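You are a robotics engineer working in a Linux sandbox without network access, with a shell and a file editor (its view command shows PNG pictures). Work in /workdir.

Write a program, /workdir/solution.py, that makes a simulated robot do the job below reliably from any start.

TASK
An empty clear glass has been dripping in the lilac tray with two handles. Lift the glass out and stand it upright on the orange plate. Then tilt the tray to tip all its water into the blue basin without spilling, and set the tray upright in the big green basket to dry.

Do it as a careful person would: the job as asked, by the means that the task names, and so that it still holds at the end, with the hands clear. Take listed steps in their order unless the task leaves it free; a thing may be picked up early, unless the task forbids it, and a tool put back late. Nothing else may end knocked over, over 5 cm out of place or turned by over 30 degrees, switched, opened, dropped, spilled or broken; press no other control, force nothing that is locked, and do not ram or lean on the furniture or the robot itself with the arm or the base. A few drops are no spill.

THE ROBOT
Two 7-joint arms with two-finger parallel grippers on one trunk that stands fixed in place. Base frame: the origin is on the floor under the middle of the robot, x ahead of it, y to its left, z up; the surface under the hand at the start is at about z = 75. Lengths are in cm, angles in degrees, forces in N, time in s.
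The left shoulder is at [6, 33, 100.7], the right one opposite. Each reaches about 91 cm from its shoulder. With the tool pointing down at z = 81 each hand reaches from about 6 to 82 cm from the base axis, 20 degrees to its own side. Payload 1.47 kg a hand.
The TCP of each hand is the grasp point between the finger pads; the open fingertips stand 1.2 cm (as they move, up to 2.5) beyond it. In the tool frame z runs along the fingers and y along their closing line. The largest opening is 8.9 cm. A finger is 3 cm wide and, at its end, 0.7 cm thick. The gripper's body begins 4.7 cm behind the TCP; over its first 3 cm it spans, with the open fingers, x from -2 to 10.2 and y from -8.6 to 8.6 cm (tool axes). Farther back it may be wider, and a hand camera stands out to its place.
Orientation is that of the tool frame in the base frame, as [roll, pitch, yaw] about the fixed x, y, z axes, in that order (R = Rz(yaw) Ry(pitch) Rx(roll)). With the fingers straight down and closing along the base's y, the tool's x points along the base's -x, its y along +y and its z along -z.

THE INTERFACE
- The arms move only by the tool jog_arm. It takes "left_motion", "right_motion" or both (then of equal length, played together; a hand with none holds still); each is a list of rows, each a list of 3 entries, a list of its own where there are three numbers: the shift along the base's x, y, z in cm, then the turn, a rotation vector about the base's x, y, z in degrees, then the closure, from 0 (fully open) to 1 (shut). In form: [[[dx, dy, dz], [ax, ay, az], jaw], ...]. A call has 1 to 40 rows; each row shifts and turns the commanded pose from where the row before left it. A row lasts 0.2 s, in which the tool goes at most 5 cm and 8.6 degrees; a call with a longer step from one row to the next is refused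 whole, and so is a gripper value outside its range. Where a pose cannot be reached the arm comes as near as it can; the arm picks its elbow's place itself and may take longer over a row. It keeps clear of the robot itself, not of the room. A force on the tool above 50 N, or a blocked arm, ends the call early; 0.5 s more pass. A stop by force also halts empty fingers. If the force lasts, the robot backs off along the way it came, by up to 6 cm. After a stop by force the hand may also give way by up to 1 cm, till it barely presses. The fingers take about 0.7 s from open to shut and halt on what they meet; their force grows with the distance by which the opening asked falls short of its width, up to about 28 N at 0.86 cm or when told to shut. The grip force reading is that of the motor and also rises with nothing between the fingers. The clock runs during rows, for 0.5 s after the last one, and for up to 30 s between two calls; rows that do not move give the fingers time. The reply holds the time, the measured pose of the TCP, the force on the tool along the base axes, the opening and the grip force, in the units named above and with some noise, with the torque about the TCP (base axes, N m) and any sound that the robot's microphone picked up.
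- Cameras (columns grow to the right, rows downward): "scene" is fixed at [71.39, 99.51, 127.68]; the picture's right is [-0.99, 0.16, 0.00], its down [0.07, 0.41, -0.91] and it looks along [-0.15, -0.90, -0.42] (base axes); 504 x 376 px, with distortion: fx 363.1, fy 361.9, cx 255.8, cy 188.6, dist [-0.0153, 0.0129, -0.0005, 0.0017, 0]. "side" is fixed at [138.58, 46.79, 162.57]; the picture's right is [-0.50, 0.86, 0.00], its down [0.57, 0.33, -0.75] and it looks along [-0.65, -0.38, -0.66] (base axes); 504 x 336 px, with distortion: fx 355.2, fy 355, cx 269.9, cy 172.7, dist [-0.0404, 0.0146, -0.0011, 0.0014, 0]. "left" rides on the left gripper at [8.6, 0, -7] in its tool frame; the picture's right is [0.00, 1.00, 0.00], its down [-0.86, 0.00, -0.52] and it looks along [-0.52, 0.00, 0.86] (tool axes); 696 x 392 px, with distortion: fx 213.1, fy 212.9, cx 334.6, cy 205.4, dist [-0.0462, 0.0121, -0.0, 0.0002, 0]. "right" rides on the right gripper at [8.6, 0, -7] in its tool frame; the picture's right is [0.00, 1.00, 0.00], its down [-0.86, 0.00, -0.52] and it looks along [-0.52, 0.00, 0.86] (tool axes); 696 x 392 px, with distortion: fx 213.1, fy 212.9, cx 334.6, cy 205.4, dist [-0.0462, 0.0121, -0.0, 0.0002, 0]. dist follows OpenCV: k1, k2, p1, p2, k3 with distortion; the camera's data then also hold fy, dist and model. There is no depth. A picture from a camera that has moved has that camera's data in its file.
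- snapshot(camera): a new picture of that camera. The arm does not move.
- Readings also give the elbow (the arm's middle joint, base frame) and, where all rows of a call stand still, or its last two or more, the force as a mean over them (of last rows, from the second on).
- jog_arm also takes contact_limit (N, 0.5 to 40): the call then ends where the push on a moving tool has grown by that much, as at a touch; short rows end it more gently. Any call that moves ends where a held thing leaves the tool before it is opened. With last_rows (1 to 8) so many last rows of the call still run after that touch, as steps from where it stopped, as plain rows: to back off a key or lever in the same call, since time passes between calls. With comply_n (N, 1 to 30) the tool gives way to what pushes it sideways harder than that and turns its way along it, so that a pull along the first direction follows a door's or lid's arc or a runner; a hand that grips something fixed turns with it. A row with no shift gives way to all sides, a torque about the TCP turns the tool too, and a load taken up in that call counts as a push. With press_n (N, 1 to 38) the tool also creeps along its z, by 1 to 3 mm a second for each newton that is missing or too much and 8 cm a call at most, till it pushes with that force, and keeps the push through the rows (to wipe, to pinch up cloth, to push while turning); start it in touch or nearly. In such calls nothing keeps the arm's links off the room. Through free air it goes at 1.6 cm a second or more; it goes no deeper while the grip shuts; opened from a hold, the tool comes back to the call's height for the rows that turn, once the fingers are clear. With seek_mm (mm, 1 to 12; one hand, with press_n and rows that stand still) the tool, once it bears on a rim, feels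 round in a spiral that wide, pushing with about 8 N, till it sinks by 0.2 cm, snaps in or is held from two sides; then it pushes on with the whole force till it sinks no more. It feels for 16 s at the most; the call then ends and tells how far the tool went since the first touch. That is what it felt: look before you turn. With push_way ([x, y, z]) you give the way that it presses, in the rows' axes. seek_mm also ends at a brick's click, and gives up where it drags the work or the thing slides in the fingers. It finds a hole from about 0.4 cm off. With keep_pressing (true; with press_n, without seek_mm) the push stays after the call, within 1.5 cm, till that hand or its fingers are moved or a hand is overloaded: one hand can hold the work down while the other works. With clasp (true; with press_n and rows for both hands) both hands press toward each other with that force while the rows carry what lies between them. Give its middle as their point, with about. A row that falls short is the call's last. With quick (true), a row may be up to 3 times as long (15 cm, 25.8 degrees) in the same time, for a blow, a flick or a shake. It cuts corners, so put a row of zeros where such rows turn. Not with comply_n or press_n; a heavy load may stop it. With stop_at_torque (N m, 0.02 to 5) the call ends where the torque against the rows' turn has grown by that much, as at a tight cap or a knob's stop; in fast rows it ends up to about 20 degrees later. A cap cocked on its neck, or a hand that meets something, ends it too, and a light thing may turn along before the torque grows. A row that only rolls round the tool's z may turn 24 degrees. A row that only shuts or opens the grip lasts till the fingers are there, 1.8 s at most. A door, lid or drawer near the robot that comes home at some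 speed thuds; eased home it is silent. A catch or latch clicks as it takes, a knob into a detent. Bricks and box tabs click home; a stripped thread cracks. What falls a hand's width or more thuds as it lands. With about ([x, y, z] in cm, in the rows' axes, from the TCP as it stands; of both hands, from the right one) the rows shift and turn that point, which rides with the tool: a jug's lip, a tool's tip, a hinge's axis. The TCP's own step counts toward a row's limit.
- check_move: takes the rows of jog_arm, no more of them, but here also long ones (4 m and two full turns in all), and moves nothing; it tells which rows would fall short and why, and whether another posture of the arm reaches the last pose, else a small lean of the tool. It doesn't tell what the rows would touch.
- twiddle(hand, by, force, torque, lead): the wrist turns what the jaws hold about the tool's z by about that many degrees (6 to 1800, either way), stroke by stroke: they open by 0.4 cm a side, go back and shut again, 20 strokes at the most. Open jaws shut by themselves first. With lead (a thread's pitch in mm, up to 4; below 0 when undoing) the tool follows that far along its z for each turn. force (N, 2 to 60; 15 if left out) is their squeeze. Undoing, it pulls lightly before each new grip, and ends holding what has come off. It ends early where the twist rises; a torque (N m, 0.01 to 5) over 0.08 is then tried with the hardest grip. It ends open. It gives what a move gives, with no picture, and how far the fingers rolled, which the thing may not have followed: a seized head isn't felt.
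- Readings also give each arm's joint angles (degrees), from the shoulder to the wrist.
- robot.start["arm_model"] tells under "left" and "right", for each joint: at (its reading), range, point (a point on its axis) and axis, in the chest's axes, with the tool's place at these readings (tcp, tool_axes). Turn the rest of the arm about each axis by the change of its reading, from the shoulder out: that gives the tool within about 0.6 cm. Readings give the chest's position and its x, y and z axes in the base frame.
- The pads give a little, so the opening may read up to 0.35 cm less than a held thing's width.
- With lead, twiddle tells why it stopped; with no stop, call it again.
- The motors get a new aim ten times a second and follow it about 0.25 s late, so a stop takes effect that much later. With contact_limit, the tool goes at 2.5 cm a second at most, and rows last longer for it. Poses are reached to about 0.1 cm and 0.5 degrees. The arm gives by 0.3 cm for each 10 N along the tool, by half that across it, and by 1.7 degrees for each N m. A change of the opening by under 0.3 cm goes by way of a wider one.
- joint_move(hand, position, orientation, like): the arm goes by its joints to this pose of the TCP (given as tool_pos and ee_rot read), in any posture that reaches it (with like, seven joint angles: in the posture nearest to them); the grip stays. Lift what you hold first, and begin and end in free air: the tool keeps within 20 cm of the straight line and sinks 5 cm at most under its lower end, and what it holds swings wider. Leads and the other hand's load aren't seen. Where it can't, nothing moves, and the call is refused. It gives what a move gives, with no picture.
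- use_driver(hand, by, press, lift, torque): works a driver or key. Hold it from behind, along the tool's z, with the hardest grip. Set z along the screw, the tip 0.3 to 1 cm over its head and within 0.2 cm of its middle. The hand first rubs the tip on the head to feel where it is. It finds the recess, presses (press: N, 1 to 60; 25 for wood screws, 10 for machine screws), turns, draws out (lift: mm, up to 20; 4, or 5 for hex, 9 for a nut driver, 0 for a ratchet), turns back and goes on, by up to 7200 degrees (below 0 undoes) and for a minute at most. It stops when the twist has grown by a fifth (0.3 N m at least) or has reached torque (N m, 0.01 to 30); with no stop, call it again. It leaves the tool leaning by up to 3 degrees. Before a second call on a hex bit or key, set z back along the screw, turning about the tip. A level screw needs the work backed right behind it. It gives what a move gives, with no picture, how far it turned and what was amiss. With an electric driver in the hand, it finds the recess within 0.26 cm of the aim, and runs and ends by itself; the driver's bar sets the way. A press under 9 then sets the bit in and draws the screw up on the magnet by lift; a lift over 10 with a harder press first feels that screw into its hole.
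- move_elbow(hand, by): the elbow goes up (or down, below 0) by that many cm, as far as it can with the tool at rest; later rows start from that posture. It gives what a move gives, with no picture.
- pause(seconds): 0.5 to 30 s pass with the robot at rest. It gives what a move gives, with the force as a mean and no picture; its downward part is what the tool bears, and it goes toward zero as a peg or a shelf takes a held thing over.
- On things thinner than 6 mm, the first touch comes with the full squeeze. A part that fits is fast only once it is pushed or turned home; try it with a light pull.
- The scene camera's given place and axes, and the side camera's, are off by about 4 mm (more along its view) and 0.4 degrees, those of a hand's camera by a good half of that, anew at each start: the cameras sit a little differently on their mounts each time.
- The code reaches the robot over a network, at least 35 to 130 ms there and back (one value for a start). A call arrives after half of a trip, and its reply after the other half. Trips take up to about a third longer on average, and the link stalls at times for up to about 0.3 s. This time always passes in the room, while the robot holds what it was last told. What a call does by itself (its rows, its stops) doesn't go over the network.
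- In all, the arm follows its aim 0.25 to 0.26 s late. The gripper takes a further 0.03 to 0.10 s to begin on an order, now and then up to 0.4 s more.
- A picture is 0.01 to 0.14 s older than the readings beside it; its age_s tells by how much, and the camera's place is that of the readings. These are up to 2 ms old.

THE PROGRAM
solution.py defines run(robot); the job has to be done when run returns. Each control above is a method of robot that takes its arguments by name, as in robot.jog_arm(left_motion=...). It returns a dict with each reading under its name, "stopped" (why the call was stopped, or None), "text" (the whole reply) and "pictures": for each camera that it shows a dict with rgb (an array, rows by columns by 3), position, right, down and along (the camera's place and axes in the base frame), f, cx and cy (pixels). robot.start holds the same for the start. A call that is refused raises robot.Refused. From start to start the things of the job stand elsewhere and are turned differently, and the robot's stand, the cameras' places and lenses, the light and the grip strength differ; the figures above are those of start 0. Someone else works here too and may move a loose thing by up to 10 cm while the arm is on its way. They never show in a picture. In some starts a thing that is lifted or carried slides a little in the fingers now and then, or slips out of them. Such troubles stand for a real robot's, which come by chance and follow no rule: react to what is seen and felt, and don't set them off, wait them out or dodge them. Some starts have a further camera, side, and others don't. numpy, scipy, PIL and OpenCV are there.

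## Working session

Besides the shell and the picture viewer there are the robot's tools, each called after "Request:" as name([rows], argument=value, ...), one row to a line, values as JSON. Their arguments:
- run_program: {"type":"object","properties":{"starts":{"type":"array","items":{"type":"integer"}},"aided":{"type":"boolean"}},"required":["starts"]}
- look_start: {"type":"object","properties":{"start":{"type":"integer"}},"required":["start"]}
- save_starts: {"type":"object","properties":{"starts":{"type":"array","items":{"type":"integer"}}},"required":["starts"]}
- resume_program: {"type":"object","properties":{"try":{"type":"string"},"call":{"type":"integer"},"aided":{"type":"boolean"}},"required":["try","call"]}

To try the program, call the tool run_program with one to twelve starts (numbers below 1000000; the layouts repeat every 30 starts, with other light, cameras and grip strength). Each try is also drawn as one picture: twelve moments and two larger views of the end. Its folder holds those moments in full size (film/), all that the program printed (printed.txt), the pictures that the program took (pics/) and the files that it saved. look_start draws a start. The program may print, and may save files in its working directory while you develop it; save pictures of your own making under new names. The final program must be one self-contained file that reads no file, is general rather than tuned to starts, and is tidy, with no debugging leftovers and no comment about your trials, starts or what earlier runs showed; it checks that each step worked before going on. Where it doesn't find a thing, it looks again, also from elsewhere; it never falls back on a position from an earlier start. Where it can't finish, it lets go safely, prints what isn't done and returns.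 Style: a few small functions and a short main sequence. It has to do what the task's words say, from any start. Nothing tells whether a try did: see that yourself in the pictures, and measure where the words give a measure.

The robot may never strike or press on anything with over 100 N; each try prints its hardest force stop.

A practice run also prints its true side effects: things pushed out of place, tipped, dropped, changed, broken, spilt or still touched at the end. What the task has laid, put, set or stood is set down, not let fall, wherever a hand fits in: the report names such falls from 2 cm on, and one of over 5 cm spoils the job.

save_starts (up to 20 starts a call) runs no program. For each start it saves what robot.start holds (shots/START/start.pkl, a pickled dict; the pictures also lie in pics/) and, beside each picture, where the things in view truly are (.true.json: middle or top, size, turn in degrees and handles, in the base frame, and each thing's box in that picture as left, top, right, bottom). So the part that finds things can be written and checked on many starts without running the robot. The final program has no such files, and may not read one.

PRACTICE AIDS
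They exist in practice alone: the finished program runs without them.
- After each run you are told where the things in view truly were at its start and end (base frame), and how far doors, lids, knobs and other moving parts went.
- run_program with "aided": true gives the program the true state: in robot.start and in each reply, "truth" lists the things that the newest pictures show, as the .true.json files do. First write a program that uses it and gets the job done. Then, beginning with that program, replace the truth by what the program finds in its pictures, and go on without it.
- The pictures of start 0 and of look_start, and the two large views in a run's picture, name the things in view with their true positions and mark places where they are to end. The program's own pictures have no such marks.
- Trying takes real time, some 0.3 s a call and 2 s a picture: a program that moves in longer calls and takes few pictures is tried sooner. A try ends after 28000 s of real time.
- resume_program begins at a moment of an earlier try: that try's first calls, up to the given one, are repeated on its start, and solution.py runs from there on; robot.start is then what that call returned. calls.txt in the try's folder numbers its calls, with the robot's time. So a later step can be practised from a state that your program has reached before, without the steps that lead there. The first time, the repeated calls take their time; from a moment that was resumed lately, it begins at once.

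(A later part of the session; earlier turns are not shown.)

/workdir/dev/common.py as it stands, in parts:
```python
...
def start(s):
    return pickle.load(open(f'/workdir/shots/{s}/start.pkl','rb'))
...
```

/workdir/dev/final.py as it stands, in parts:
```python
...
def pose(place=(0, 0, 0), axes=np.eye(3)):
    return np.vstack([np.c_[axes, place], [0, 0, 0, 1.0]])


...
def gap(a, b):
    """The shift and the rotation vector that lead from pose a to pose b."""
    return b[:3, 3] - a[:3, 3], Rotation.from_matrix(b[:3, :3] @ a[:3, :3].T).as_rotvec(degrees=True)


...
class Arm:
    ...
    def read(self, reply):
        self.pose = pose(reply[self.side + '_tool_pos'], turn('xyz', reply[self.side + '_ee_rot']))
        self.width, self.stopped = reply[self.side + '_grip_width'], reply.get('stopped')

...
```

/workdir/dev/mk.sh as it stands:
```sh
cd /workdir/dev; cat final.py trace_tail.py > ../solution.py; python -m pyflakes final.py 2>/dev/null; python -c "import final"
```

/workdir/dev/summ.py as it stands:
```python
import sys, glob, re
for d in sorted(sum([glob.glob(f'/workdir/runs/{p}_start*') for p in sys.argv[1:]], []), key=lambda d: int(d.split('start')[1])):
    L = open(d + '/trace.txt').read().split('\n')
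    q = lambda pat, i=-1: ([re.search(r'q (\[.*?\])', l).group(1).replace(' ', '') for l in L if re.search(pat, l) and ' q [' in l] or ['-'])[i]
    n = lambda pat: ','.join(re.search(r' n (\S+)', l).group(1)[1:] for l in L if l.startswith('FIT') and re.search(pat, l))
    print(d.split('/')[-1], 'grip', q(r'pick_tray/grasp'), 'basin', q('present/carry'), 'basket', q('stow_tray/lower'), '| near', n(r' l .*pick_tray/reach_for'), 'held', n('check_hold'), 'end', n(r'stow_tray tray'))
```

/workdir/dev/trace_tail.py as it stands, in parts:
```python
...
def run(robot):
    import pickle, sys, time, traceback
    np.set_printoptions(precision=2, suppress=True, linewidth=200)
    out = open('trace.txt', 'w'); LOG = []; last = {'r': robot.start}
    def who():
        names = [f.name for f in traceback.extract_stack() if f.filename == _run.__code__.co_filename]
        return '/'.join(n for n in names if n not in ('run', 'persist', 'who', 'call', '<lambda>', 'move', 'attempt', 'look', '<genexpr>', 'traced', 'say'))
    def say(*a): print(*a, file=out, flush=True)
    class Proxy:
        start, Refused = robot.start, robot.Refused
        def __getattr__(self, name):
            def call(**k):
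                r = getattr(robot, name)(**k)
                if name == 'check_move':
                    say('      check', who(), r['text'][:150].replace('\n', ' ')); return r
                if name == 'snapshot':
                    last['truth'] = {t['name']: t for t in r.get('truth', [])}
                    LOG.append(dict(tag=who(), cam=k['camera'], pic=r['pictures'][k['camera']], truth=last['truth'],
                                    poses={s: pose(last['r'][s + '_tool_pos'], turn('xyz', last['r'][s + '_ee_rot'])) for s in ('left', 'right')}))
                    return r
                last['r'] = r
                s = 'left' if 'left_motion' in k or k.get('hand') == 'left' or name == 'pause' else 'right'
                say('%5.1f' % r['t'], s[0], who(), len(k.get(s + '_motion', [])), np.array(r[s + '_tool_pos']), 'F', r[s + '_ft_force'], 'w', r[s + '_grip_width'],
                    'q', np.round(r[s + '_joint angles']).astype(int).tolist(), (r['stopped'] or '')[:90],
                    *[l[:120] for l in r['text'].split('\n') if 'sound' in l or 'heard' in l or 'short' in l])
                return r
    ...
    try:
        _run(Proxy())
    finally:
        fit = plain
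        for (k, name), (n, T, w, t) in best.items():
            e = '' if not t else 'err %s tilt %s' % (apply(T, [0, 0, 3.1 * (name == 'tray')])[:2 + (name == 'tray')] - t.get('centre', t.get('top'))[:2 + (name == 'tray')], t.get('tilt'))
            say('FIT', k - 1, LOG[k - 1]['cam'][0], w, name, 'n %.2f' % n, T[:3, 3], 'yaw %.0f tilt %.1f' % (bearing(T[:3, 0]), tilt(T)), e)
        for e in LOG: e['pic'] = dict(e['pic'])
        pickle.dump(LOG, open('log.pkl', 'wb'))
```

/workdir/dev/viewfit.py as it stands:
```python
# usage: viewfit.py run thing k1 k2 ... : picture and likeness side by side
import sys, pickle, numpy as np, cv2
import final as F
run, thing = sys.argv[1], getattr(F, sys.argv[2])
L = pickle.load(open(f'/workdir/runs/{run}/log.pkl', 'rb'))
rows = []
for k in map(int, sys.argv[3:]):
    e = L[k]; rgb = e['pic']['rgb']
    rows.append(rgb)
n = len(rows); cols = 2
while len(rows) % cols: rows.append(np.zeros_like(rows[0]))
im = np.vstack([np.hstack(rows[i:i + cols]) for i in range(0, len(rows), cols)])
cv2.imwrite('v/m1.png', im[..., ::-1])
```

View /workdir/dev/v/m1.png

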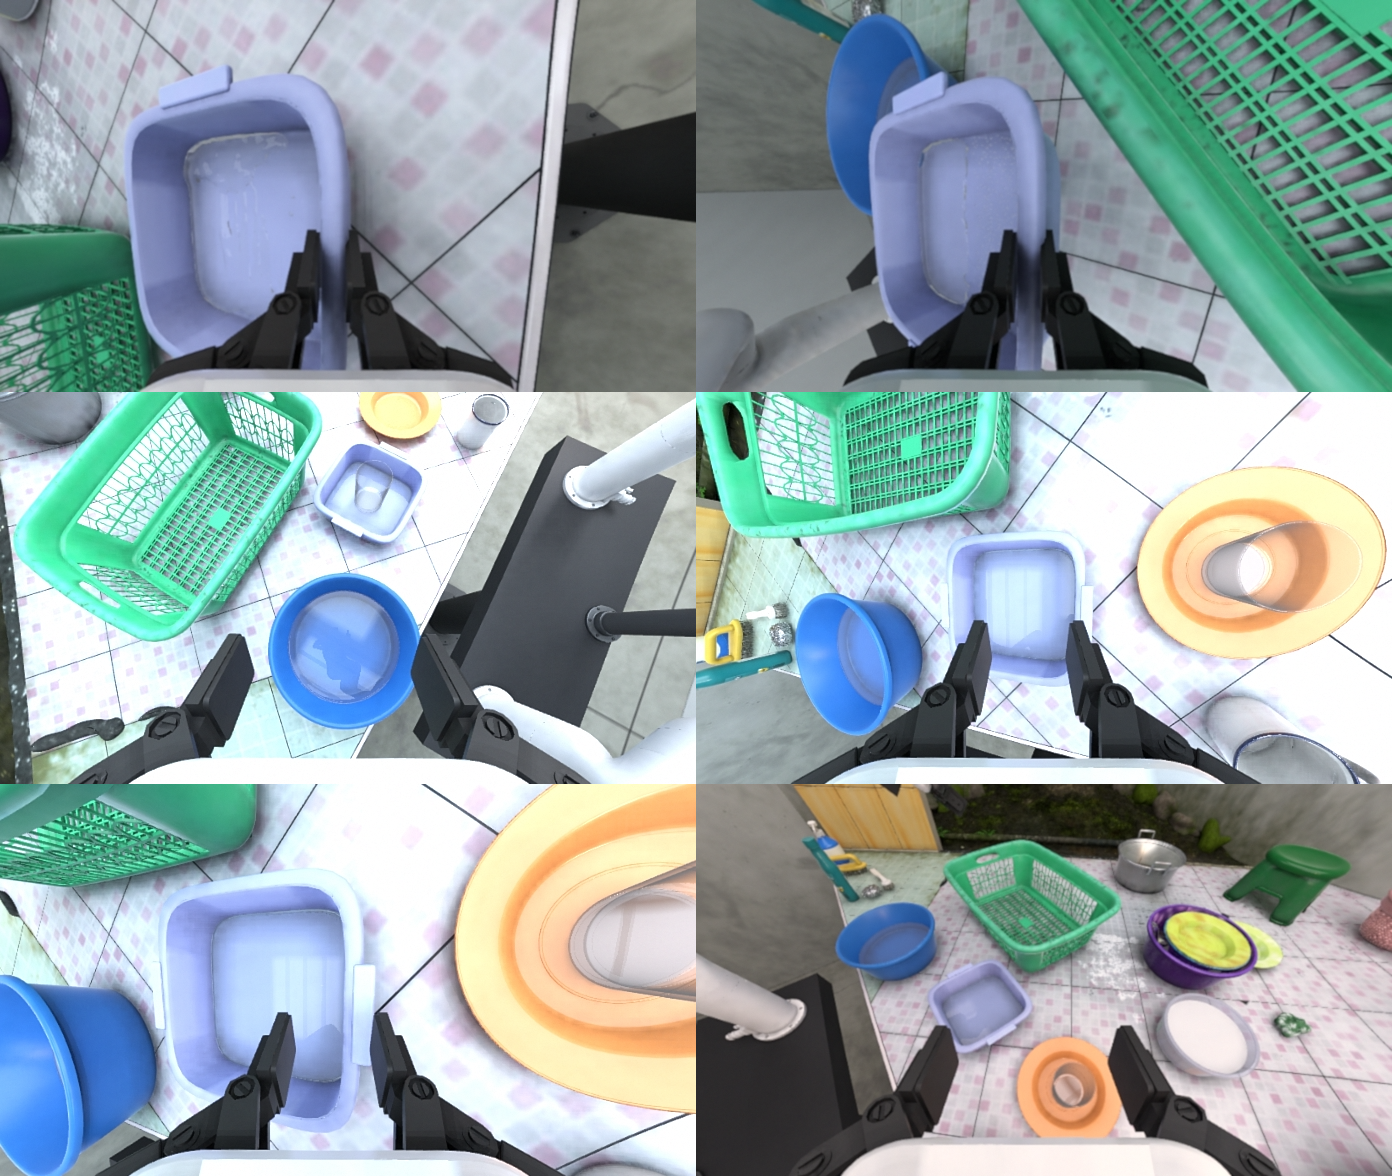

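```bash
cd /workdir; head -c 900 runs/014_start40/calls.txt; ls runs/014_start40 dev; python - <<'EOF'
import pickle, numpy as np
np.set_printoptions(precision=2, suppress=True, linewidth=200)
S = pickle.load(open('/workdir/shots/0/start.pkl', 'rb'))
m = S['arm_model']['left']
print(m if len(str(m)) < 2500 else str(m)[:2500])
EOF
```

```text
1 0.2 s snapshot
2 4.7 s jog_arm
3 4.8 s snapshot
4 5.2 s snapshot
5 5.6 s snapshot
6 8.9 s jog_arm
7 9.0 s snapshot
8 9.8 s snapshot
9 11.0 s jog_arm
10 15.3 s jog_arm
11 15.4 s snapshot
12 17.0 s jog_arm
13 17.1 s snapshot
14 20.1 s jog_arm
15 21.3 s jog_arm
16 28.6 s jog_arm
17 28.6 s snapshot
18 30.1 s jog_arm
19 33.7 s jog_arm
20 34.7 s jog_arm
21 36.2 s jog_arm
22 37.6 s jog_arm
23 37.7 s snapshot
24 38.0 s snapshot
25 40.8 s jog_arm
26 42.0 s jog_arm
27 42.0 s snapshot
28 45.7 s jog_arm
29 45.8 s snapshot
30 47.5 s jog_arm
31 47.6 s snapshot
32 51.6 s jog_arm
33 52.8 s jog_arm
34 54.8 s jog_arm
35 54.9 s snapshot
36 56.7 s jog_arm
37 63.9 s jog_arm
38 63.9 s snapshot
39 67.2 s jog_arm
40 67.3 s snapshot
41 72.0 s jog_arm
42 72.1 s snapshot
43 77.8 s jog_arm
44 85.0 s jog_arm
45 85.1 s snapshot
46 91.0 s jog_arm
47 98.4 s jog_arm
48 98.5 s snapshot
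49 104.2 s jog_arm
50 111.8 s jogdev:
aided.py
base.py
colstat.py
common.py
data.py
drawheld.py
drawsee.py
evheld.py
evsee.py
final.py
final_v1.py
fing.py
mk.sh
mont.py
plan0.py
prof.py
prof2.py
px.py
see.py
shape.py
show.py
showlog.py
summ.py
summ.sh
trace_tail.py
v
viewfit.py
worst.py

runs/014_start40:
calls.txt
film
film.png
log.pkl
pics
printed.txt
solution.py
trace.txt
{'at': [54.42, -26.49, -17.86, 106.0, -7.98, 99.45, -142.97], 'range': [[-175.0, 175.0], [-116.0, 118.0], [-175.0, 175.0], [-3.0, 181.0], [-175.0, 175.0], [-95.0, 178.0], [-175.0, 175.0]], 'point': [[6.0, 33.0, 0.0], [6.0, 33.0, 0.0], [-1.6, 43.63, 26.22], [2.31, 40.93, 28.45], [28.95, 22.17, 41.56], [28.95, 22.17, 41.56], [34.99, 17.61, 31.84]], 'axis': [[0.0, 0.0, -1.0], [0.8133, 0.5818, 0.0], [0.2595, -0.3628, -0.895], [0.6144, 0.7771, -0.1368], [-0.7878, 0.5944, -0.1615], [0.6023, 0.7983, 0.0002], [0.0021, -0.0018, 1.0]], 'slides': [False, False, False, False, False, False, False], 'tcp': [34.96, 17.64, 16.86], 'tool_axes': [[-1.0, 0.0001, 0.0021], [0.0001, 1.0, 0.0018], [-0.0021, 0.0018, -1.0]]}
```

```bash
cd /workdir/dev; python - <<'EOF'
s = open('trace_tail.py').read()
s = s.replace("LOG = []; last", "LOG = []; MOVES = []; last")
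s = s.replace("""                last['r'] = r
""", """                MOVES.append(dict(name=name, k=k, tag=who(), before={a: b for a, b in last['r'].items() if a.startswith(('left', 'right'))}, after={a: b for a, b in r.items() if a.startswith(('left', 'right', 'stopped', 'text', 't')) and a != 'truth'}))
                last['r'] = r
""")
s = s.replace("        pickle.dump(LOG, open('log.pkl', 'wb'))", "        pickle.dump(LOG, open('log.pkl', 'wb')); pickle.dump(dict(moves=MOVES, model=robot.start['arm_model']), open('moves.pkl', 'wb'))")
open('trace_tail.py', 'w').write(s)
EOF
bash mk.sh
```

```text
(no output)
```

Request:
run_program(starts=[50,51,52,53,54,55], aided=true)

```text
start 50: the program ran to its end; ended at 112 s after 56 calls; force stops 0; side effects: none; picture: runs/015_start50/film.png
truly, at the start (base frame, cm): tumbler middle [55.0, -3.0, 80.0], turned -90.0 degrees; deep plate middle [62.4, -39.7, 76.5], turned -78.0 degrees; deep tray middle [55.0, -3.0, 78.1], turned 0.0 degrees; rinsing basin middle [45.6, 30.4, 80.3], turned -25.0 degrees; basket top [91.3, 32.5, 75.7], turned -6.0 degrees; enamel mug middle [40.0, -36.5, 79.0], turned -90.0 degrees
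truly, at the end (base frame, cm): tumbler middle [62.0, -39.6, 80.0], turned -128.0 degrees; deep plate middle [62.4, -39.7, 76.5], turned -78.0 degrees; deep tray middle [91.5, 33.5, 78.8], turned 65.0 degrees; rinsing basin middle [45.6, 30.4, 80.3], turned -25.0 degrees; basket top [91.3, 32.5, 75.7], turned -6.0 degrees; dish basket middle [91.3, 32.5, 83.3], turned -6.0 degrees; enamel mug middle [40.0, -36.5, 79.0], turned -90.0 degrees
Done: the glass stands on the plate and the emptied tray in the basket.

start 51: the program ran to its end; ended at 110 s after 54 calls; force stops 0; side effects: none; picture: runs/015_start51/film.png
truly, at the start (base frame, cm): tumbler middle [55.0, 2.0, 80.0], turned -90.0 degrees; deep plate middle [68.1, -40.9, 76.5], turned 4.0 degrees; deep tray middle [55.0, 2.0, 78.1], turned 0.0 degrees; rinsing basin middle [48.2, 33.4, 80.3], turned 175.0 degrees; basket top [93.9, 29.5, 75.7], turned 168.0 degrees; enamel mug middle [40.0, -31.5, 79.0], turned -90.0 degrees
truly, at the end (base frame, cm): tumbler middle [67.8, -40.9, 80.0], turned -137.0 degrees; deep plate middle [68.1, -40.9, 76.5], turned 4.0 degrees; deep tray middle [94.8, 30.2, 78.8], turned 55.0 degrees; rinsing basin middle [48.2, 33.4, 80.3], turned 175.0 degrees; basket top [93.9, 29.5, 75.7], turned 167.0 degrees; dish basket middle [93.9, 29.5, 83.3], turned 167.0 degrees; enamel mug middle [40.0, -31.5, 79.0], turned -90.0 degrees
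Done: the glass stands on the plate and the emptied tray in the basket.

start 52: the program ran to its end; ended at 106 s after 54 calls; force stops 0; side effects: none; picture: runs/015_start52/film.png
truly, at the start (base frame, cm): tumbler middle [60.0, 2.0, 80.0], turned -90.0 degrees; deep plate middle [70.2, -31.6, 76.5], turned 45.0 degrees; deep tray middle [60.0, 2.0, 78.1], turned 0.0 degrees; rinsing basin middle [49.9, 35.1, 80.3], turned 67.0 degrees; basket top [90.0, 25.0, 75.7], turned 0.0 degrees
truly, at the end (base frame, cm): tumbler middle [69.6, -31.6, 80.0], turned -126.0 degrees; deep plate middle [70.2, -31.6, 76.5], turned 45.0 degrees; deep tray middle [89.3, 30.6, 78.8], turned 70.0 degrees; rinsing basin middle [49.9, 35.1, 80.3], turned 67.0 degrees; basket top [90.0, 25.0, 75.7], turned 0.0 degrees; dish basket middle [90.0, 25.0, 83.3], turned 0.0 degrees; enamel mug middle [45.0, -31.5, 79.0], turned -90.0 degrees
Done: the glass stands on the plate and the emptied tray in the basket.

start 53: the program ran to its end; ended at 106 s after 54 calls; force stops 0; side effects: none; picture: runs/015_start53/film.png
truly, at the start (base frame, cm): tumbler middle [55.0, -3.0, 80.0], turned -90.0 degrees; deep plate middle [61.5, -40.3, 76.5], turned 79.0 degrees; deep tray middle [55.0, -3.0, 78.1], turned 0.0 degrees; rinsing basin middle [45.9, 35.7, 80.3], turned -80.0 degrees; basket top [88.6, 29.1, 75.7], turned -176.0 degrees
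truly, at the end (base frame, cm): tumbler middle [61.0, -40.6, 80.0], turned -135.0 degrees; deep plate middle [61.5, -40.3, 76.5], turned 79.0 degrees; deep tray middle [89.6, 32.7, 78.8], turned 77.0 degrees; rinsing basin middle [45.9, 35.7, 80.3], turned -80.0 degrees; basket top [88.6, 29.1, 75.7], turned -176.0 degrees; dish basket middle [88.6, 29.1, 83.3], turned -176.0 degrees; enamel mug middle [40.0, -36.5, 79.0], turned -90.0 degrees
Done: the glass stands on the plate and the emptied tray in the basket.

start 54: the program ran to its end; ended at 105 s after 70 calls; force stops 0; side effects: spilled 11 ml or g; rinse basin was pushed out of place; something was spilt; picture: runs/015_start54/film.png
truly, at the start (base frame, cm): tumbler middle [55.0, -3.0, 80.0], turned -90.0 degrees; deep plate middle [69.7, -46.3, 76.5], turned -175.0 degrees; deep tray middle [55.0, -3.0, 78.1], turned 0.0 degrees; rinsing basin middle [42.5, 35.3, 80.3], turned 174.0 degrees; basket top [89.3, 28.1, 75.7], turned 7.0 degrees
truly, at the end (base frame, cm): tumbler middle [69.3, -45.8, 80.0], turned -143.0 degrees; deep plate middle [69.7, -46.3, 76.5], turned -175.0 degrees; deep tray middle [49.3, -4.0, 78.1], turned 0.0 degrees; rinsing basin middle [39.3, 41.2, 80.3], turned 171.0 degrees; basket top [89.3, 28.1, 75.7], turned 7.0 degrees; enamel mug middle [40.0, -36.5, 79.0], turned -90.0 degrees
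Trying again: the glass slipped out of the fingers.
Trying again: the tray slipped out of the fingers.
Trying again: the tray is not seen in the hand.
Trying again: the tray is not seen in the hand.
Gave up because the tray is not seen in the hand. Not done: emptying the tray into the basin; setting the tray in the basket.

start 55: the program ran to its end; ended at 110 s after 54 calls; force stops 0; side effects: none; picture: runs/015_start55/film.png
truly, at the start (base frame, cm): tumbler middle [55.0, 7.0, 80.0], turned -90.0 degrees; deep plate middle [60.7, -35.0, 76.5], turned 180.0 degrees; deep tray middle [55.0, 7.0, 78.1], turned 0.0 degrees; rinsing basin middle [41.6, 44.9, 80.3], turned 83.0 degrees; basket top [91.5, 33.0, 75.7], turned -11.0 degrees
truly, at the end (base frame, cm): tumbler middle [60.5, -35.1, 80.0], turned -132.0 degrees; deep plate middle [60.7, -35.0, 76.5], turned 180.0 degrees; deep tray middle [91.3, 33.6, 78.8], turned 60.0 degrees; rinsing basin middle [41.6, 44.9, 80.3], turned 83.0 degrees; basket top [91.5, 33.0, 75.7], turned -11.0 degrees; dish basket middle [91.5, 33.0, 83.3], turned -11.0 degrees; enamel mug middle [40.0, -26.5, 79.0], turned -90.0 degrees
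Done: the glass stands on the plate and the emptied tray in the basket.
```

```bash
cd /workdir; grep -v ^FIT runs/015_start54/trace.txt | cut -c1-200 | sed -n '7,9p;22,50p'; grep FIT runs/015_start54/trace.txt | tail -12 | cut -c1-200; python dev/summ.py 015 | cut -c1-250
```

```text
 20.5 r stand_glass/pick_glass/grasp/set_jaw 1 [55.57 -2.25 82.08] F [-0.6, 1.1, 0.5] w 7.89 q [37, 24, -6, 118, 27, 22, -46] 
 22.5 r stand_glass/reach_for/carry 35 [56.43 -4.68 89.64] F [0.4, -0.9, -0.3] w 6.18 q [37, 14, -10, 118, 20, 31, -38] stopped in row 7 (right hand): the held thing left the tool; the commanded pose 
 24.0 r stand_glass/pick_glass/rise 3 [56.27 -4.48 94.98] F [-0.9, -0.6, -0.3] w 6.18 q [38, 10, -10, 114, 16, 38, -35] 
 51.8 r stand_glass 9 [ 51.9  -26.16 115.75] F [-0.8, -0.8, 0.5] w 8.88 q [22, -28, -28, 132, 57, 51, -91] 
 53.0 l empty_tray/pick_tray/set_jaw 1 [ 72.2   29.03 113.92] F [-0.1, -0.2, 0.2] w 4.4 q [26, 7, -24, 101, 0, 27, 4] 
 56.5 l empty_tray/pick_tray/reach_for 13 [44.4  -2.85 99.2 ] F [0.4, 1.5, -0.4] w 4.4 q [52, -8, -10, 134, 12, 24, -62] 
 58.2 l empty_tray/pick_tray/reach_for 4 [42.56 -3.09 86.63] F [0.0, 0.6, -0.3] w 4.4 q [54, 6, -5, 140, 47, 5, -90] 
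 62.1 l empty_tray/pick_tray 15 [44.57 -2.74 79.47] F [-0.1, 0.0, 0.4] w 4.4 q [43, 20, 7, 129, 89, 0, -133] 
 63.3 l empty_tray/pick_tray/grasp/set_jaw 1 [44.61 -2.73 79.53] F [0.5, -1.1, 2.0] w 1.35 q [43, 20, 7, 129, 89, 0, -134] 
 66.0 l empty_tray/pick_tray 7 [40.73 -2.68 82.97] F [1.1, 0.0, -2.0] w 1.35 q [49, 11, 6, 138, 75, -1, -116] 
 68.5 l empty_tray/pick_tray/rise 6 [40.73 -2.8  93.27] F [0.0, 0.3, 0.7] w 0.0 q [52, -7, -6, 143, 15, 13, -62] stopped in row 6 (left hand): the held thing left the tool; the commanded pose is now t
 69.3 l empty_tray/pick_tray/rise 4 [40.73 -2.81 93.39] F [-0.8, 0.4, -0.2] w 0.0 q [52, -7, -6, 143, 15, 13, -62] stopped in row 1 (left hand): the held thing left the tool; the commanded pose is now
 71.2 l empty_tray/pick_tray/set_jaw 1 [40.72 -2.8  93.34] F [-0.7, 0.4, -0.4] w 4.46 q [52, -7, -6, 143, 15, 13, -62] 
 72.9 l empty_tray/pick_tray/reach_for 3 [37.37 -3.23 99.69] F [-0.3, -1.0, 0.4] w 4.46 q [49, -18, 0, 142, 7, 24, -51] 
 75.0 l empty_tray/pick_tray/reach_for 4 [35.6  -3.63 86.39] F [0.5, 0.3, -0.3] w 4.46 q [61, -1, -4, 151, 31, -1, -69] 
 79.0 l empty_tray/pick_tray 15 [37.61 -3.62 79.64] F [0.2, 0.0, 0.6] w 4.46 q [55, 16, 3, 132, 115, -2, -152] 
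 80.2 l empty_tray/pick_tray/grasp/set_jaw 1 [37.6  -3.62 79.63] F [0.2, -0.4, 1.6] w 1.36 q [55, 16, 3, 132, 115, -2, -152] 
 82.2 l empty_tray/pick_tray 7 [33.66 -3.49 82.94] F [0.9, 0.4, 0.4] w 1.43 q [49, 8, 17, 141, 96, -7, -127] 
 84.4 l empty_tray/pick_tray/rise 6 [33.85 -3.5  93.5 ] F [0.3, 0.6, 0.9] w 0.99 q [42, -15, 13, 152, 15, 12, -54] 
 90.9 l empty_tray/reach_for/present/carry 30 [51.44 13.32 93.75] F [3.9, -5.2, 9.3] w 0.82 q [-87, -51, 102, 97, 15, 81, 52] 
 92.0 l empty_tray/reach_for/present/carry 2 [51.46 13.3  93.72] F [3.5, -6.2, 9.4] w 0.82 q [-88, -51, 102, 97, 15, 81, 52] 
 93.2 l empty_tray/reach_for/present/carry 2 [51.45 13.29 93.72] F [3.2, -6.0, 9.0] w 0.82 q [-88, -51, 102, 97, 15, 81, 52] 
 99.8 l let_go/carry 29 [37.78 -3.61 82.79] F [0.9, -0.4, 0.9] w 1.42 q [-90, -16, 130, 150, -39, -22, -12] 
100.7 l let_go/lower_onto 20 [37.82 -3.58 82.79] F [-2.5, -0.1, 0.0] w 1.42 q [-90, -15, 130, 150, -40, -22, -12] stopped in row 2 (left hand): the force on the tool changed by as much as was asked; t
102.1 l let_go/release/set_jaw 1 [37.72 -3.6  82.81] F [0.9, 0.8, -0.3] w 2.8 q [-91, -15, 131, 150, -41, -22, -11] 
105.0 l let_go/rise 12 [ 37.83  -3.51 104.93] F [-0.4, 0.6, -0.1] w 2.8 q [-84, 30, 137, 138, -40, 33, -22] 
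FIT 14 r stand_glass/spot plate n 1.00 [ 69.62 -46.07  75.  ] yaw -0 tilt 0.0 err [-0.08  0.23] tilt 0
FIT 15 r empty_tray/pick_tray/find/spot tray n 0.68 [54.59 -2.73 75.  ] yaw 0 tilt 0.0 err [-0.41  0.27  0.  ] tilt 0
FIT 16 l empty_tray/pick_tray/reach_for/spot tray n 0.62 [54.97 -3.08 75.  ] yaw -0 tilt 0.0 err [-0.03 -0.08  0.  ] tilt 0
FIT 17 l empty_tray/pick_tray/reach_for/spot tray n 0.59 [54.88 -2.84 75.  ] yaw -90 tilt 0.0 err [-0.12  0.16 -0.  ] tilt 0
FIT 18 l empty_tray/pick_tray/check_hold tray n 0.41 [50.87 -3.93 78.28] yaw -95 tilt 2.5 err [ 0.24 -0.82  0.08] tilt 1
FIT 19 r empty_tray/pick_tray/find/spot tray n 0.54 [47.38 -3.22 75.  ] yaw -89 tilt 0.0 err [-0.32  0.38 -0.  ] tilt 0
FIT 20 l empty_tray/pick_tray/reach_for/spot tray n 0.71 [47.64 -3.55 75.  ] yaw 0 tilt 0.0 err [-0.06  0.05 -0.  ] tilt 0
FIT 21 l empty_tray/pick_tray/reach_for/spot tray n 0.68 [47.75 -3.6  75.  ] yaw -0 tilt 0.0 err [0.05 0.   0.  ] tilt 0
FIT 22 l empty_tray/pick_tray/check_hold tray n 0.47 [42.98 -3.   76.98] yaw -87 tilt 8.0 err [-1.09  0.41  1.65] tilt 2
FIT 23 l empty_tray/reach_for/present/check_hold tray n 0.23 [46.62 19.92 86.81] yaw 37 tilt 14.2 err [-0.43  1.84  6.62] tilt 40
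FIT 24 l empty_tray/reach_for/present/check_hold tray n 0.23 [46.66 19.9  86.77] yaw 37 tilt 14.3 err [-0.41  1.8   6.57] tilt 40
FIT 25 l empty_tray/reach_for/present/check_hold tray n 0.23 [46.67 19.91 86.78] yaw 37 tilt 14.2 err [-0.41  1.8   6.58] tilt 40
015_start50 grip [44,20,6,129,84,1,-129] basin [31,24,13,93,-32,85,88] basket [4,66,10,52,-37,35,1] | near .57,.57 held .48,.50,.38,.47 end .49
015_start51 grip [63,17,-17,134,100,7,-141] basin [19,32,23,82,-36,91,90] basket [0,77,27,36,-46,41,-13] | near .61,.50 held .43,.48,.55,.47 end .44
015_start52 grip [23,22,19,129,74,1,-129] basin [19,32,17,82,-34,87,90] basket [7,74,16,37,-41,49,6] | near .68,.60 held .47,.46,.53,.42 end .61
015_start53 grip [27,19,20,132,84,2,-139] basin [-98,-47,110,91,14,81,59] basket [-151,-77,135,41,21,48,-6] | near .60,.40 held .35,.45,.46,.47 end .53
015_start54 grip [55,16,3,132,115,-2,-152] basin [-88,-51,102,97,15,81,52] basket - | near .62,.59,.71,.68 held .41,.47,.23,.23,.23 end 
015_start55 grip [153,-23,-116,148,46,-11,-112] basin [-106,-39,111,101,5,75,63] basket [-18,74,54,58,-82,46,8] | near .69,.57 held .49,.50,.64,.47 end .45
```

```bash
cd /workdir/dev; cat > kin.py <<'EOF'
import pickle, glob, numpy as np
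from scipy.spatial.transform import Rotation
import final as F
np.set_printoptions(precision=2, suppress=True, linewidth=200)
MODEL = pickle.load(open('/workdir/shots/0/start.pkl', 'rb'))['arm_model']
CH = np.array([0, 0, 100.71])
def rot(a, t):
    K = np.array([[0, -a[2], a[1]], [a[2], 0, -a[0]], [-a[1], a[0], 0]])
    return np.eye(3) + np.sin(t) * K + (1 - np.cos(t)) * K @ K
def fk(q, side='left'):
    m = MODEL[side]; R = np.eye(3); p = np.zeros(3); P = []; A = []
    for i in range(7):
        a = np.array(m['axis'][i]); a = a / np.linalg.norm(a); c = np.array(m['point'][i])
        P.append(R @ c + p + CH); A.append(R @ a)
        Ri = rot(a, np.radians(q[i] - m['at'][i]))
        p = p + R @ (c - Ri @ c); R = R @ Ri
    T = F.pose(R @ m['tcp'] + p + CH, R @ np.array(m['tool_axes']).T)
    P, A = np.array(P), np.array(A)
    J = np.vstack([np.cross(A, T[:3, 3] - P).T / 100, A.T])
    return T, J, P
def ik(q, goal, side='left', W=np.ones(7), damp=1e-4, rest=None, pull=0.0, iters=20, limits=True):
    q = np.array(q, float); rng = np.array(MODEL[side]['range'])
    for it in range(iters):
        T, J, P = fk(q, side)
        s, r = F.gap(T, goal); e = np.r_[s / 100, np.radians(r)]
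        if np.linalg.norm(e) < 1e-4 and it: break
        Jp = (J / W).T @ np.linalg.inv((J / W) @ J.T + damp * np.eye(6))
        dq = np.degrees(Jp @ e)
        if rest is not None and it == 0: dq += (np.eye(7) - Jp @ J) @ (pull * (rest - q))
        q = q + dq
        if limits: q = q.clip(rng[:, 0], rng[:, 1])
    return q
def moves(pats):
    for p in pats:
        for f in sorted(glob.glob(f'/workdir/runs/{p}*/moves.pkl')):
            for m in pickle.load(open(f, 'rb'))['moves']:
                for side in ('left', 'right'):
                    if m['name'] == 'jog_arm' and side + '_motion' in m['k'] and not m['after']['stopped']:
                        m = dict(m, side=side, run=f.split('/')[-2], rows=m['k'][side + '_motion'], q0=np.array(m['before'][side + '_joint angles']), q1=np.array(m['after'][side + '_joint angles']))
                        yield m
def play(q, rows, side='left', sub=2, **kw):
    T = fk(q, side)[0]; Q = []
    for s, r, _ in rows:
        for k in range(sub):
            T = F.pose(T[:3, 3] + np.array(s) / sub, Rotation.from_rotvec(np.array(r) / sub, degrees=True).as_matrix() @ T[:3, :3])
            q = ik(q, T, side, **kw)
        Q.append(q)
    return np.array(Q)
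if __name__ == '__main__':
    print(fk(MODEL['left']['at'])[0], fk(MODEL['left']['at'])[2])
    for m in moves(['015_start50']):
        if len(m['rows']) > 1:
            q = play(m['q0'], m['rows'], m['side'])[-1]
            print(m['side'][0], m['tag'][-28:].ljust(28), len(m['rows']), m['q0'].round(), m['q1'].round(), 'diff', (q - m['q1']).round())
EOF
python kin.py
```

```text
[[ -1.     0.    -0.    34.96]
 [  0.     1.     0.    17.64]
 [  0.     0.    -1.   117.57]
 [  0.     0.     0.     1.  ]] [[  6.    33.   100.71]
 [  6.    33.   100.71]
 [ -1.6   43.63 126.93]
 [  2.31  40.93 129.16]
 [ 28.95  22.17 142.27]
 [ 28.95  22.17 142.27]
 [ 34.99  17.61 132.55]]
l survey                       18 [  67.  -27.  -25.   98.  -12.  107. -139.] [ 30. -36. -41. 123.  15.  70. -71.] diff [ 0. -0.  0.  0.  0. -0. -0.]
l survey/reach_for             9 [ 30. -36. -41. 123.  15.  70. -71.] [ 28.  12. -31.  96.  11.  29.  -7.] diff [ 2.  0. -2.  0.  2. -0. -1.]
r _glass/pick_glass/find_glass 19 [  53.  -17.  -15.  106.   -4.   91. -141.] [ 39.  -1. -12. 126.  14.  39. -37.] diff [ 2. -0. -2.  0. -0. -0.  1.]
r stand_glass/pick_glass       3 [ 39.  -1. -12. 126.  14.  39. -37.] [ 39.  17.  -9. 117.  21.  29. -40.] diff [ 0.  0. -1. -0.  1.  0. -1.]
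r stand_glass/pick_glass       12 [ 39.  17.  -9. 117.  21.  29. -40.] [ 38.  24.  -7. 118.  28.  22. -45.] diff [-2. -0.  2.  0. -1. -0.  1.]
r stand_glass/reach_for/carry  29 [ 38.  24.  -7. 118.  28.  22. -45.] [ 17.  17. -25. 121.  32.  28. -48.] diff [ 1. -0. -1.  0.  0. -0.  0.]
r stand_glass/reach_for/carry  5 [ 17.  17. -25. 121.  32.  28. -48.] [ 16.  19. -25. 118.  32.  29. -48.] diff [ 0.  0. -0.  0.  0. -0. -0.]
r stand_glass                  2 [ 16.  19. -25. 118.  32.  29. -48.] [ 15.  20. -24. 118.  34.  28. -50.] diff [ 0. -0. -0.  0.  0. -0. -0.]
r stand_glass/rise             4 [ 13.  24. -20. 119.  39.  24. -54.] [ 17.  15. -26. 117.  27.  33. -43.] diff [ 1.  0. -1. -0.  1.  0. -0.]
r stand_glass/find_glass       3 [ 17.  15. -26. 117.  27.  33. -43.] [ 18.  -2. -30. 127.  12.  38. -35.] diff [ 1.  0. -1. -0.  0.  1. -1.]
r stand_glass                  9 [ 18.  -2. -30. 127.  12.  38. -35.] [ 42. -36. -41. 134.  45.  41. -83.] diff [-1.  0.  1.  0.  1.  0. -1.]
l pty_tray/pick_tray/reach_for 14 [ 28.  12. -31.  96.  11.  29.  -7.] [ 53.  -7. -12. 131.  12.  25. -63.] diff [ 3. -0. -2. -0. -0.  1.  0.]
l pty_tray/pick_tray/reach_for 4 [ 53.  -7. -12. 131.  12.  25. -63.] [ 55.   6.  -6. 140.  44.   5. -88.] diff [ 1.  1. -1. -0.  1. -1. -1.]
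l empty_tray/pick_tray         15 [ 55.   6.  -6. 140.  44.   5. -88.] [  44.   20.    6.  129.   84.    1. -129.] diff [-5. -0.  5.  0. -2. -1.  1.]
l empty_tray/pick_tray         7 [  44.   20.    6.  129.   84.    1. -129.] [  50.   10.    4.  139.   72.   -0. -113.] diff [ 2. -0. -2.  0. -2.  0.  3.]
l empty_tray/pick_tray/rise    6 [  50.   10.    4.  139.   72.   -0. -113.] [ 54.  -7.  -8. 143.  16.  14. -63.] diff [ 0. -0. -0.  0.  0. -0. -0.]
l tray/reach_for/present/carry 28 [ 54.  -7.  -8. 143.  16.  14. -63.] [ 31.  24.  13.  93. -32.  85.  88.] diff [ 1.  0. -1. -0.  0.  0. -0.]
l empty_tray/reach_for/present 11 [ 31.  24.  13.  93. -32.  85.  88.] [ 17.   5.  12. 102.  -5.  72.  67.] diff [-0. -0.  0.  0.  0. -1.  0.]
l empty_tray                   26 [ 17.   5.  12. 102.  -5.  72.  67.] [-14.  15. -15. 100.  64. 110.   5.] diff [ 0. -0. -1.  0.  0. -0.  0.]
l empty_tray                   16 [-14.  15. -15. 100.  64. 109.   5.] [ 30.  24.  12.  93. -32.  84.  88.] diff [-0.  1.  0. -0.  0.  1. -0.]
l stow_tray/reach_for/carry    32 [ 30.  24.  12.  93. -32.  84.  88.] [  0.  45.  17.  60. -34.  49.  -5.] diff [-1.  1.  2. -1. -1.  1. -0.]
l stow_tray                    17 [  1.  46.  17.  58. -33.  50.  -5.] [  3.  63.  12.  53. -36.  38.  -0.] diff [-0.  0.  1. -0. -1.  1.  0.]
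l stow_tray                    17 [  4.  66.  10.  52. -37.  35.   1.] [  1.  46.  14.  64. -32.  44.  -3.] diff [-0.  1.  1. -1. -1.  1.  0.]
l stow_tray                    6 [  1.  46.  14.  64. -32.  44.  -3.] [-17.  19.  18.  99. -15.  18.  10.] diff [-1.  0.  1.  0. -0. -1. -0.]
```

```bash
cd /workdir/dev; python viewfit.py 015_start54 TRAY 18 22 23 19; python - <<'EOF'
import pickle
M = pickle.load(open('/workdir/runs/015_start54/moves.pkl', 'rb'))['moves']
for m in M:
    if 'pick_tray' in m['tag'] or 'present' in m['tag']:
        a = m['after']; print(a['t'], m['tag'][-25:], a['left_grip_width'], a['left_finger_force'], a['left_ft_force'], a['left_moment'])
M = pickle.load(open('/workdir/runs/015_start50/moves.pkl', 'rb'))['moves']
for m in M:
    if 'tray' in m['tag']:
        a = m['after']; print(a['t'], m['tag'][-25:], a['left_grip_width'], a['left_finger_force'], a['left_ft_force'], a['left_moment'])
EOF
```

```text
53.0 ty_tray/pick_tray/set_jaw 4.4 0.0 [-0.1, -0.2, 0.2] [0.0, 0.02, -0.01]
56.5 _tray/pick_tray/reach_for 4.4 0.1 [0.4, 1.5, -0.4] [0.06, 0.0, 0.0]
58.2 _tray/pick_tray/reach_for 4.4 0.1 [0.0, 0.6, -0.3] [0.02, 0.04, -0.01]
62.1 empty_tray/pick_tray 4.4 0.1 [-0.1, 0.0, 0.4] [0.0, 0.0, 0.02]
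63.3 y/pick_tray/grasp/set_jaw 1.35 28.1 [0.5, -1.1, 2.0] [-0.07, -0.01, 0.05]
66.0 empty_tray/pick_tray 1.35 27.5 [1.1, 0.0, -2.0] [0.04, 0.21, 0.01]
68.5 empty_tray/pick_tray/rise 0.0 22.4 [0.0, 0.3, 0.7] [0.03, 0.0, 0.05]
69.3 empty_tray/pick_tray/rise 0.0 22.7 [-0.8, 0.4, -0.2] [0.0, -0.02, 0.0]
71.2 ty_tray/pick_tray/set_jaw 4.46 0.1 [-0.7, 0.4, -0.4] [0.02, 0.01, 0.04]
72.9 _tray/pick_tray/reach_for 4.46 0.1 [-0.3, -1.0, 0.4] [0.01, 0.0, -0.01]
75.0 _tray/pick_tray/reach_for 4.46 0.0 [0.5, 0.3, -0.3] [-0.03, 0.02, 0.0]
79.0 empty_tray/pick_tray 4.46 0.1 [0.2, 0.0, 0.6] [0.0, 0.02, 0.0]
80.2 y/pick_tray/grasp/set_jaw 1.36 27.5 [0.2, -0.4, 1.6] [-0.24, -0.04, 0.03]
82.2 empty_tray/pick_tray 1.43 27.9 [0.9, 0.4, 0.4] [-0.01, 0.14, -0.01]
84.4 empty_tray/pick_tray/rise 0.99 28.3 [0.3, 0.6, 0.9] [-0.01, -0.46, 0.04]
90.9 y/reach_for/present/carry 0.82 28.2 [3.9, -5.2, 9.3] [-0.03, 0.16, -0.2]
92.0 y/reach_for/present/carry 0.82 28.1 [3.5, -6.2, 9.4] [-0.23, 0.24, -0.14]
93.2 y/reach_for/present/carry 0.82 27.9 [3.2, -6.0, 9.0] [-0.24, 0.28, -0.13]
44.0 ty_tray/pick_tray/set_jaw 4.44 0.1 [-0.4, -0.5, -0.3] [-0.02, 0.0, 0.01]
47.9 _tray/pick_tray/reach_for 4.44 0.2 [0.4, 0.4, 0.0] [0.0, 0.0, -0.01]
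49.8 _tray/pick_tray/reach_for 4.44 0.0 [0.4, -0.4, 0.4] [0.01, 0.0, 0.03]
53.9 empty_tray/pick_tray 4.44 0.0 [0.0, -0.1, -0.4] [0.01, 0.02, 0.01]
55.2 y/pick_tray/grasp/set_jaw 1.37 28.2 [-0.3, -0.2, -0.6] [-0.09, -0.07, 0.05]
57.2 empty_tray/pick_tray 1.37 28.1 [0.0, -0.4, -2.2] [-0.01, 0.23, -0.01]
59.2 empty_tray/pick_tray/rise 1.37 27.4 [0.2, -0.5, -1.8] [-0.01, 0.25, -0.02]
65.4 y/reach_for/present/carry 1.37 28.0 [0.5, -0.7, -2.3] [-0.18, -0.11, 0.0]
68.4 ty_tray/reach_for/present 1.37 28.4 [0.3, 0.1, -2.1] [-0.21, -0.16, -0.02]
74.7 empty_tray 1.37 28.0 [-0.2, 0.5, -1.1] [0.06, -0.1, -0.03]
78.3 empty_tray 1.37 28.0 [-0.2, 1.2, -0.4] [0.05, -0.11, 0.0]
82.5 empty_tray 1.37 27.6 [0.3, 0.0, -0.5] [-0.22, -0.06, 0.02]
90.2 stow_tray/reach_for/carry 1.37 27.4 [0.3, 0.1, -0.8] [-0.11, 0.05, 0.0]
93.1 stow_tray 1.37 28.0 [-0.2, -0.2, -0.7] [-0.09, 0.07, 0.02]
100.1 stow_tray 1.37 27.9 [-0.2, -0.2, -1.8] [-0.13, 0.07, -0.05]
104.5 stow_tray/lower_onto 1.37 27.8 [0.3, -1.0, 0.5] [-0.09, 0.03, 0.02]
105.5 stow_tray/release/set_jaw 2.87 0.2 [-0.1, 0.1, 0.0] [-0.03, -0.03, -0.01]
109.5 stow_tray 2.87 0.0 [-0.3, 0.1, -0.5] [-0.01, -0.02, 0.01]
111.5 stow_tray 2.87 0.1 [0.8, 0.1, 0.3] [0.02, 0.05, 0.02]
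```

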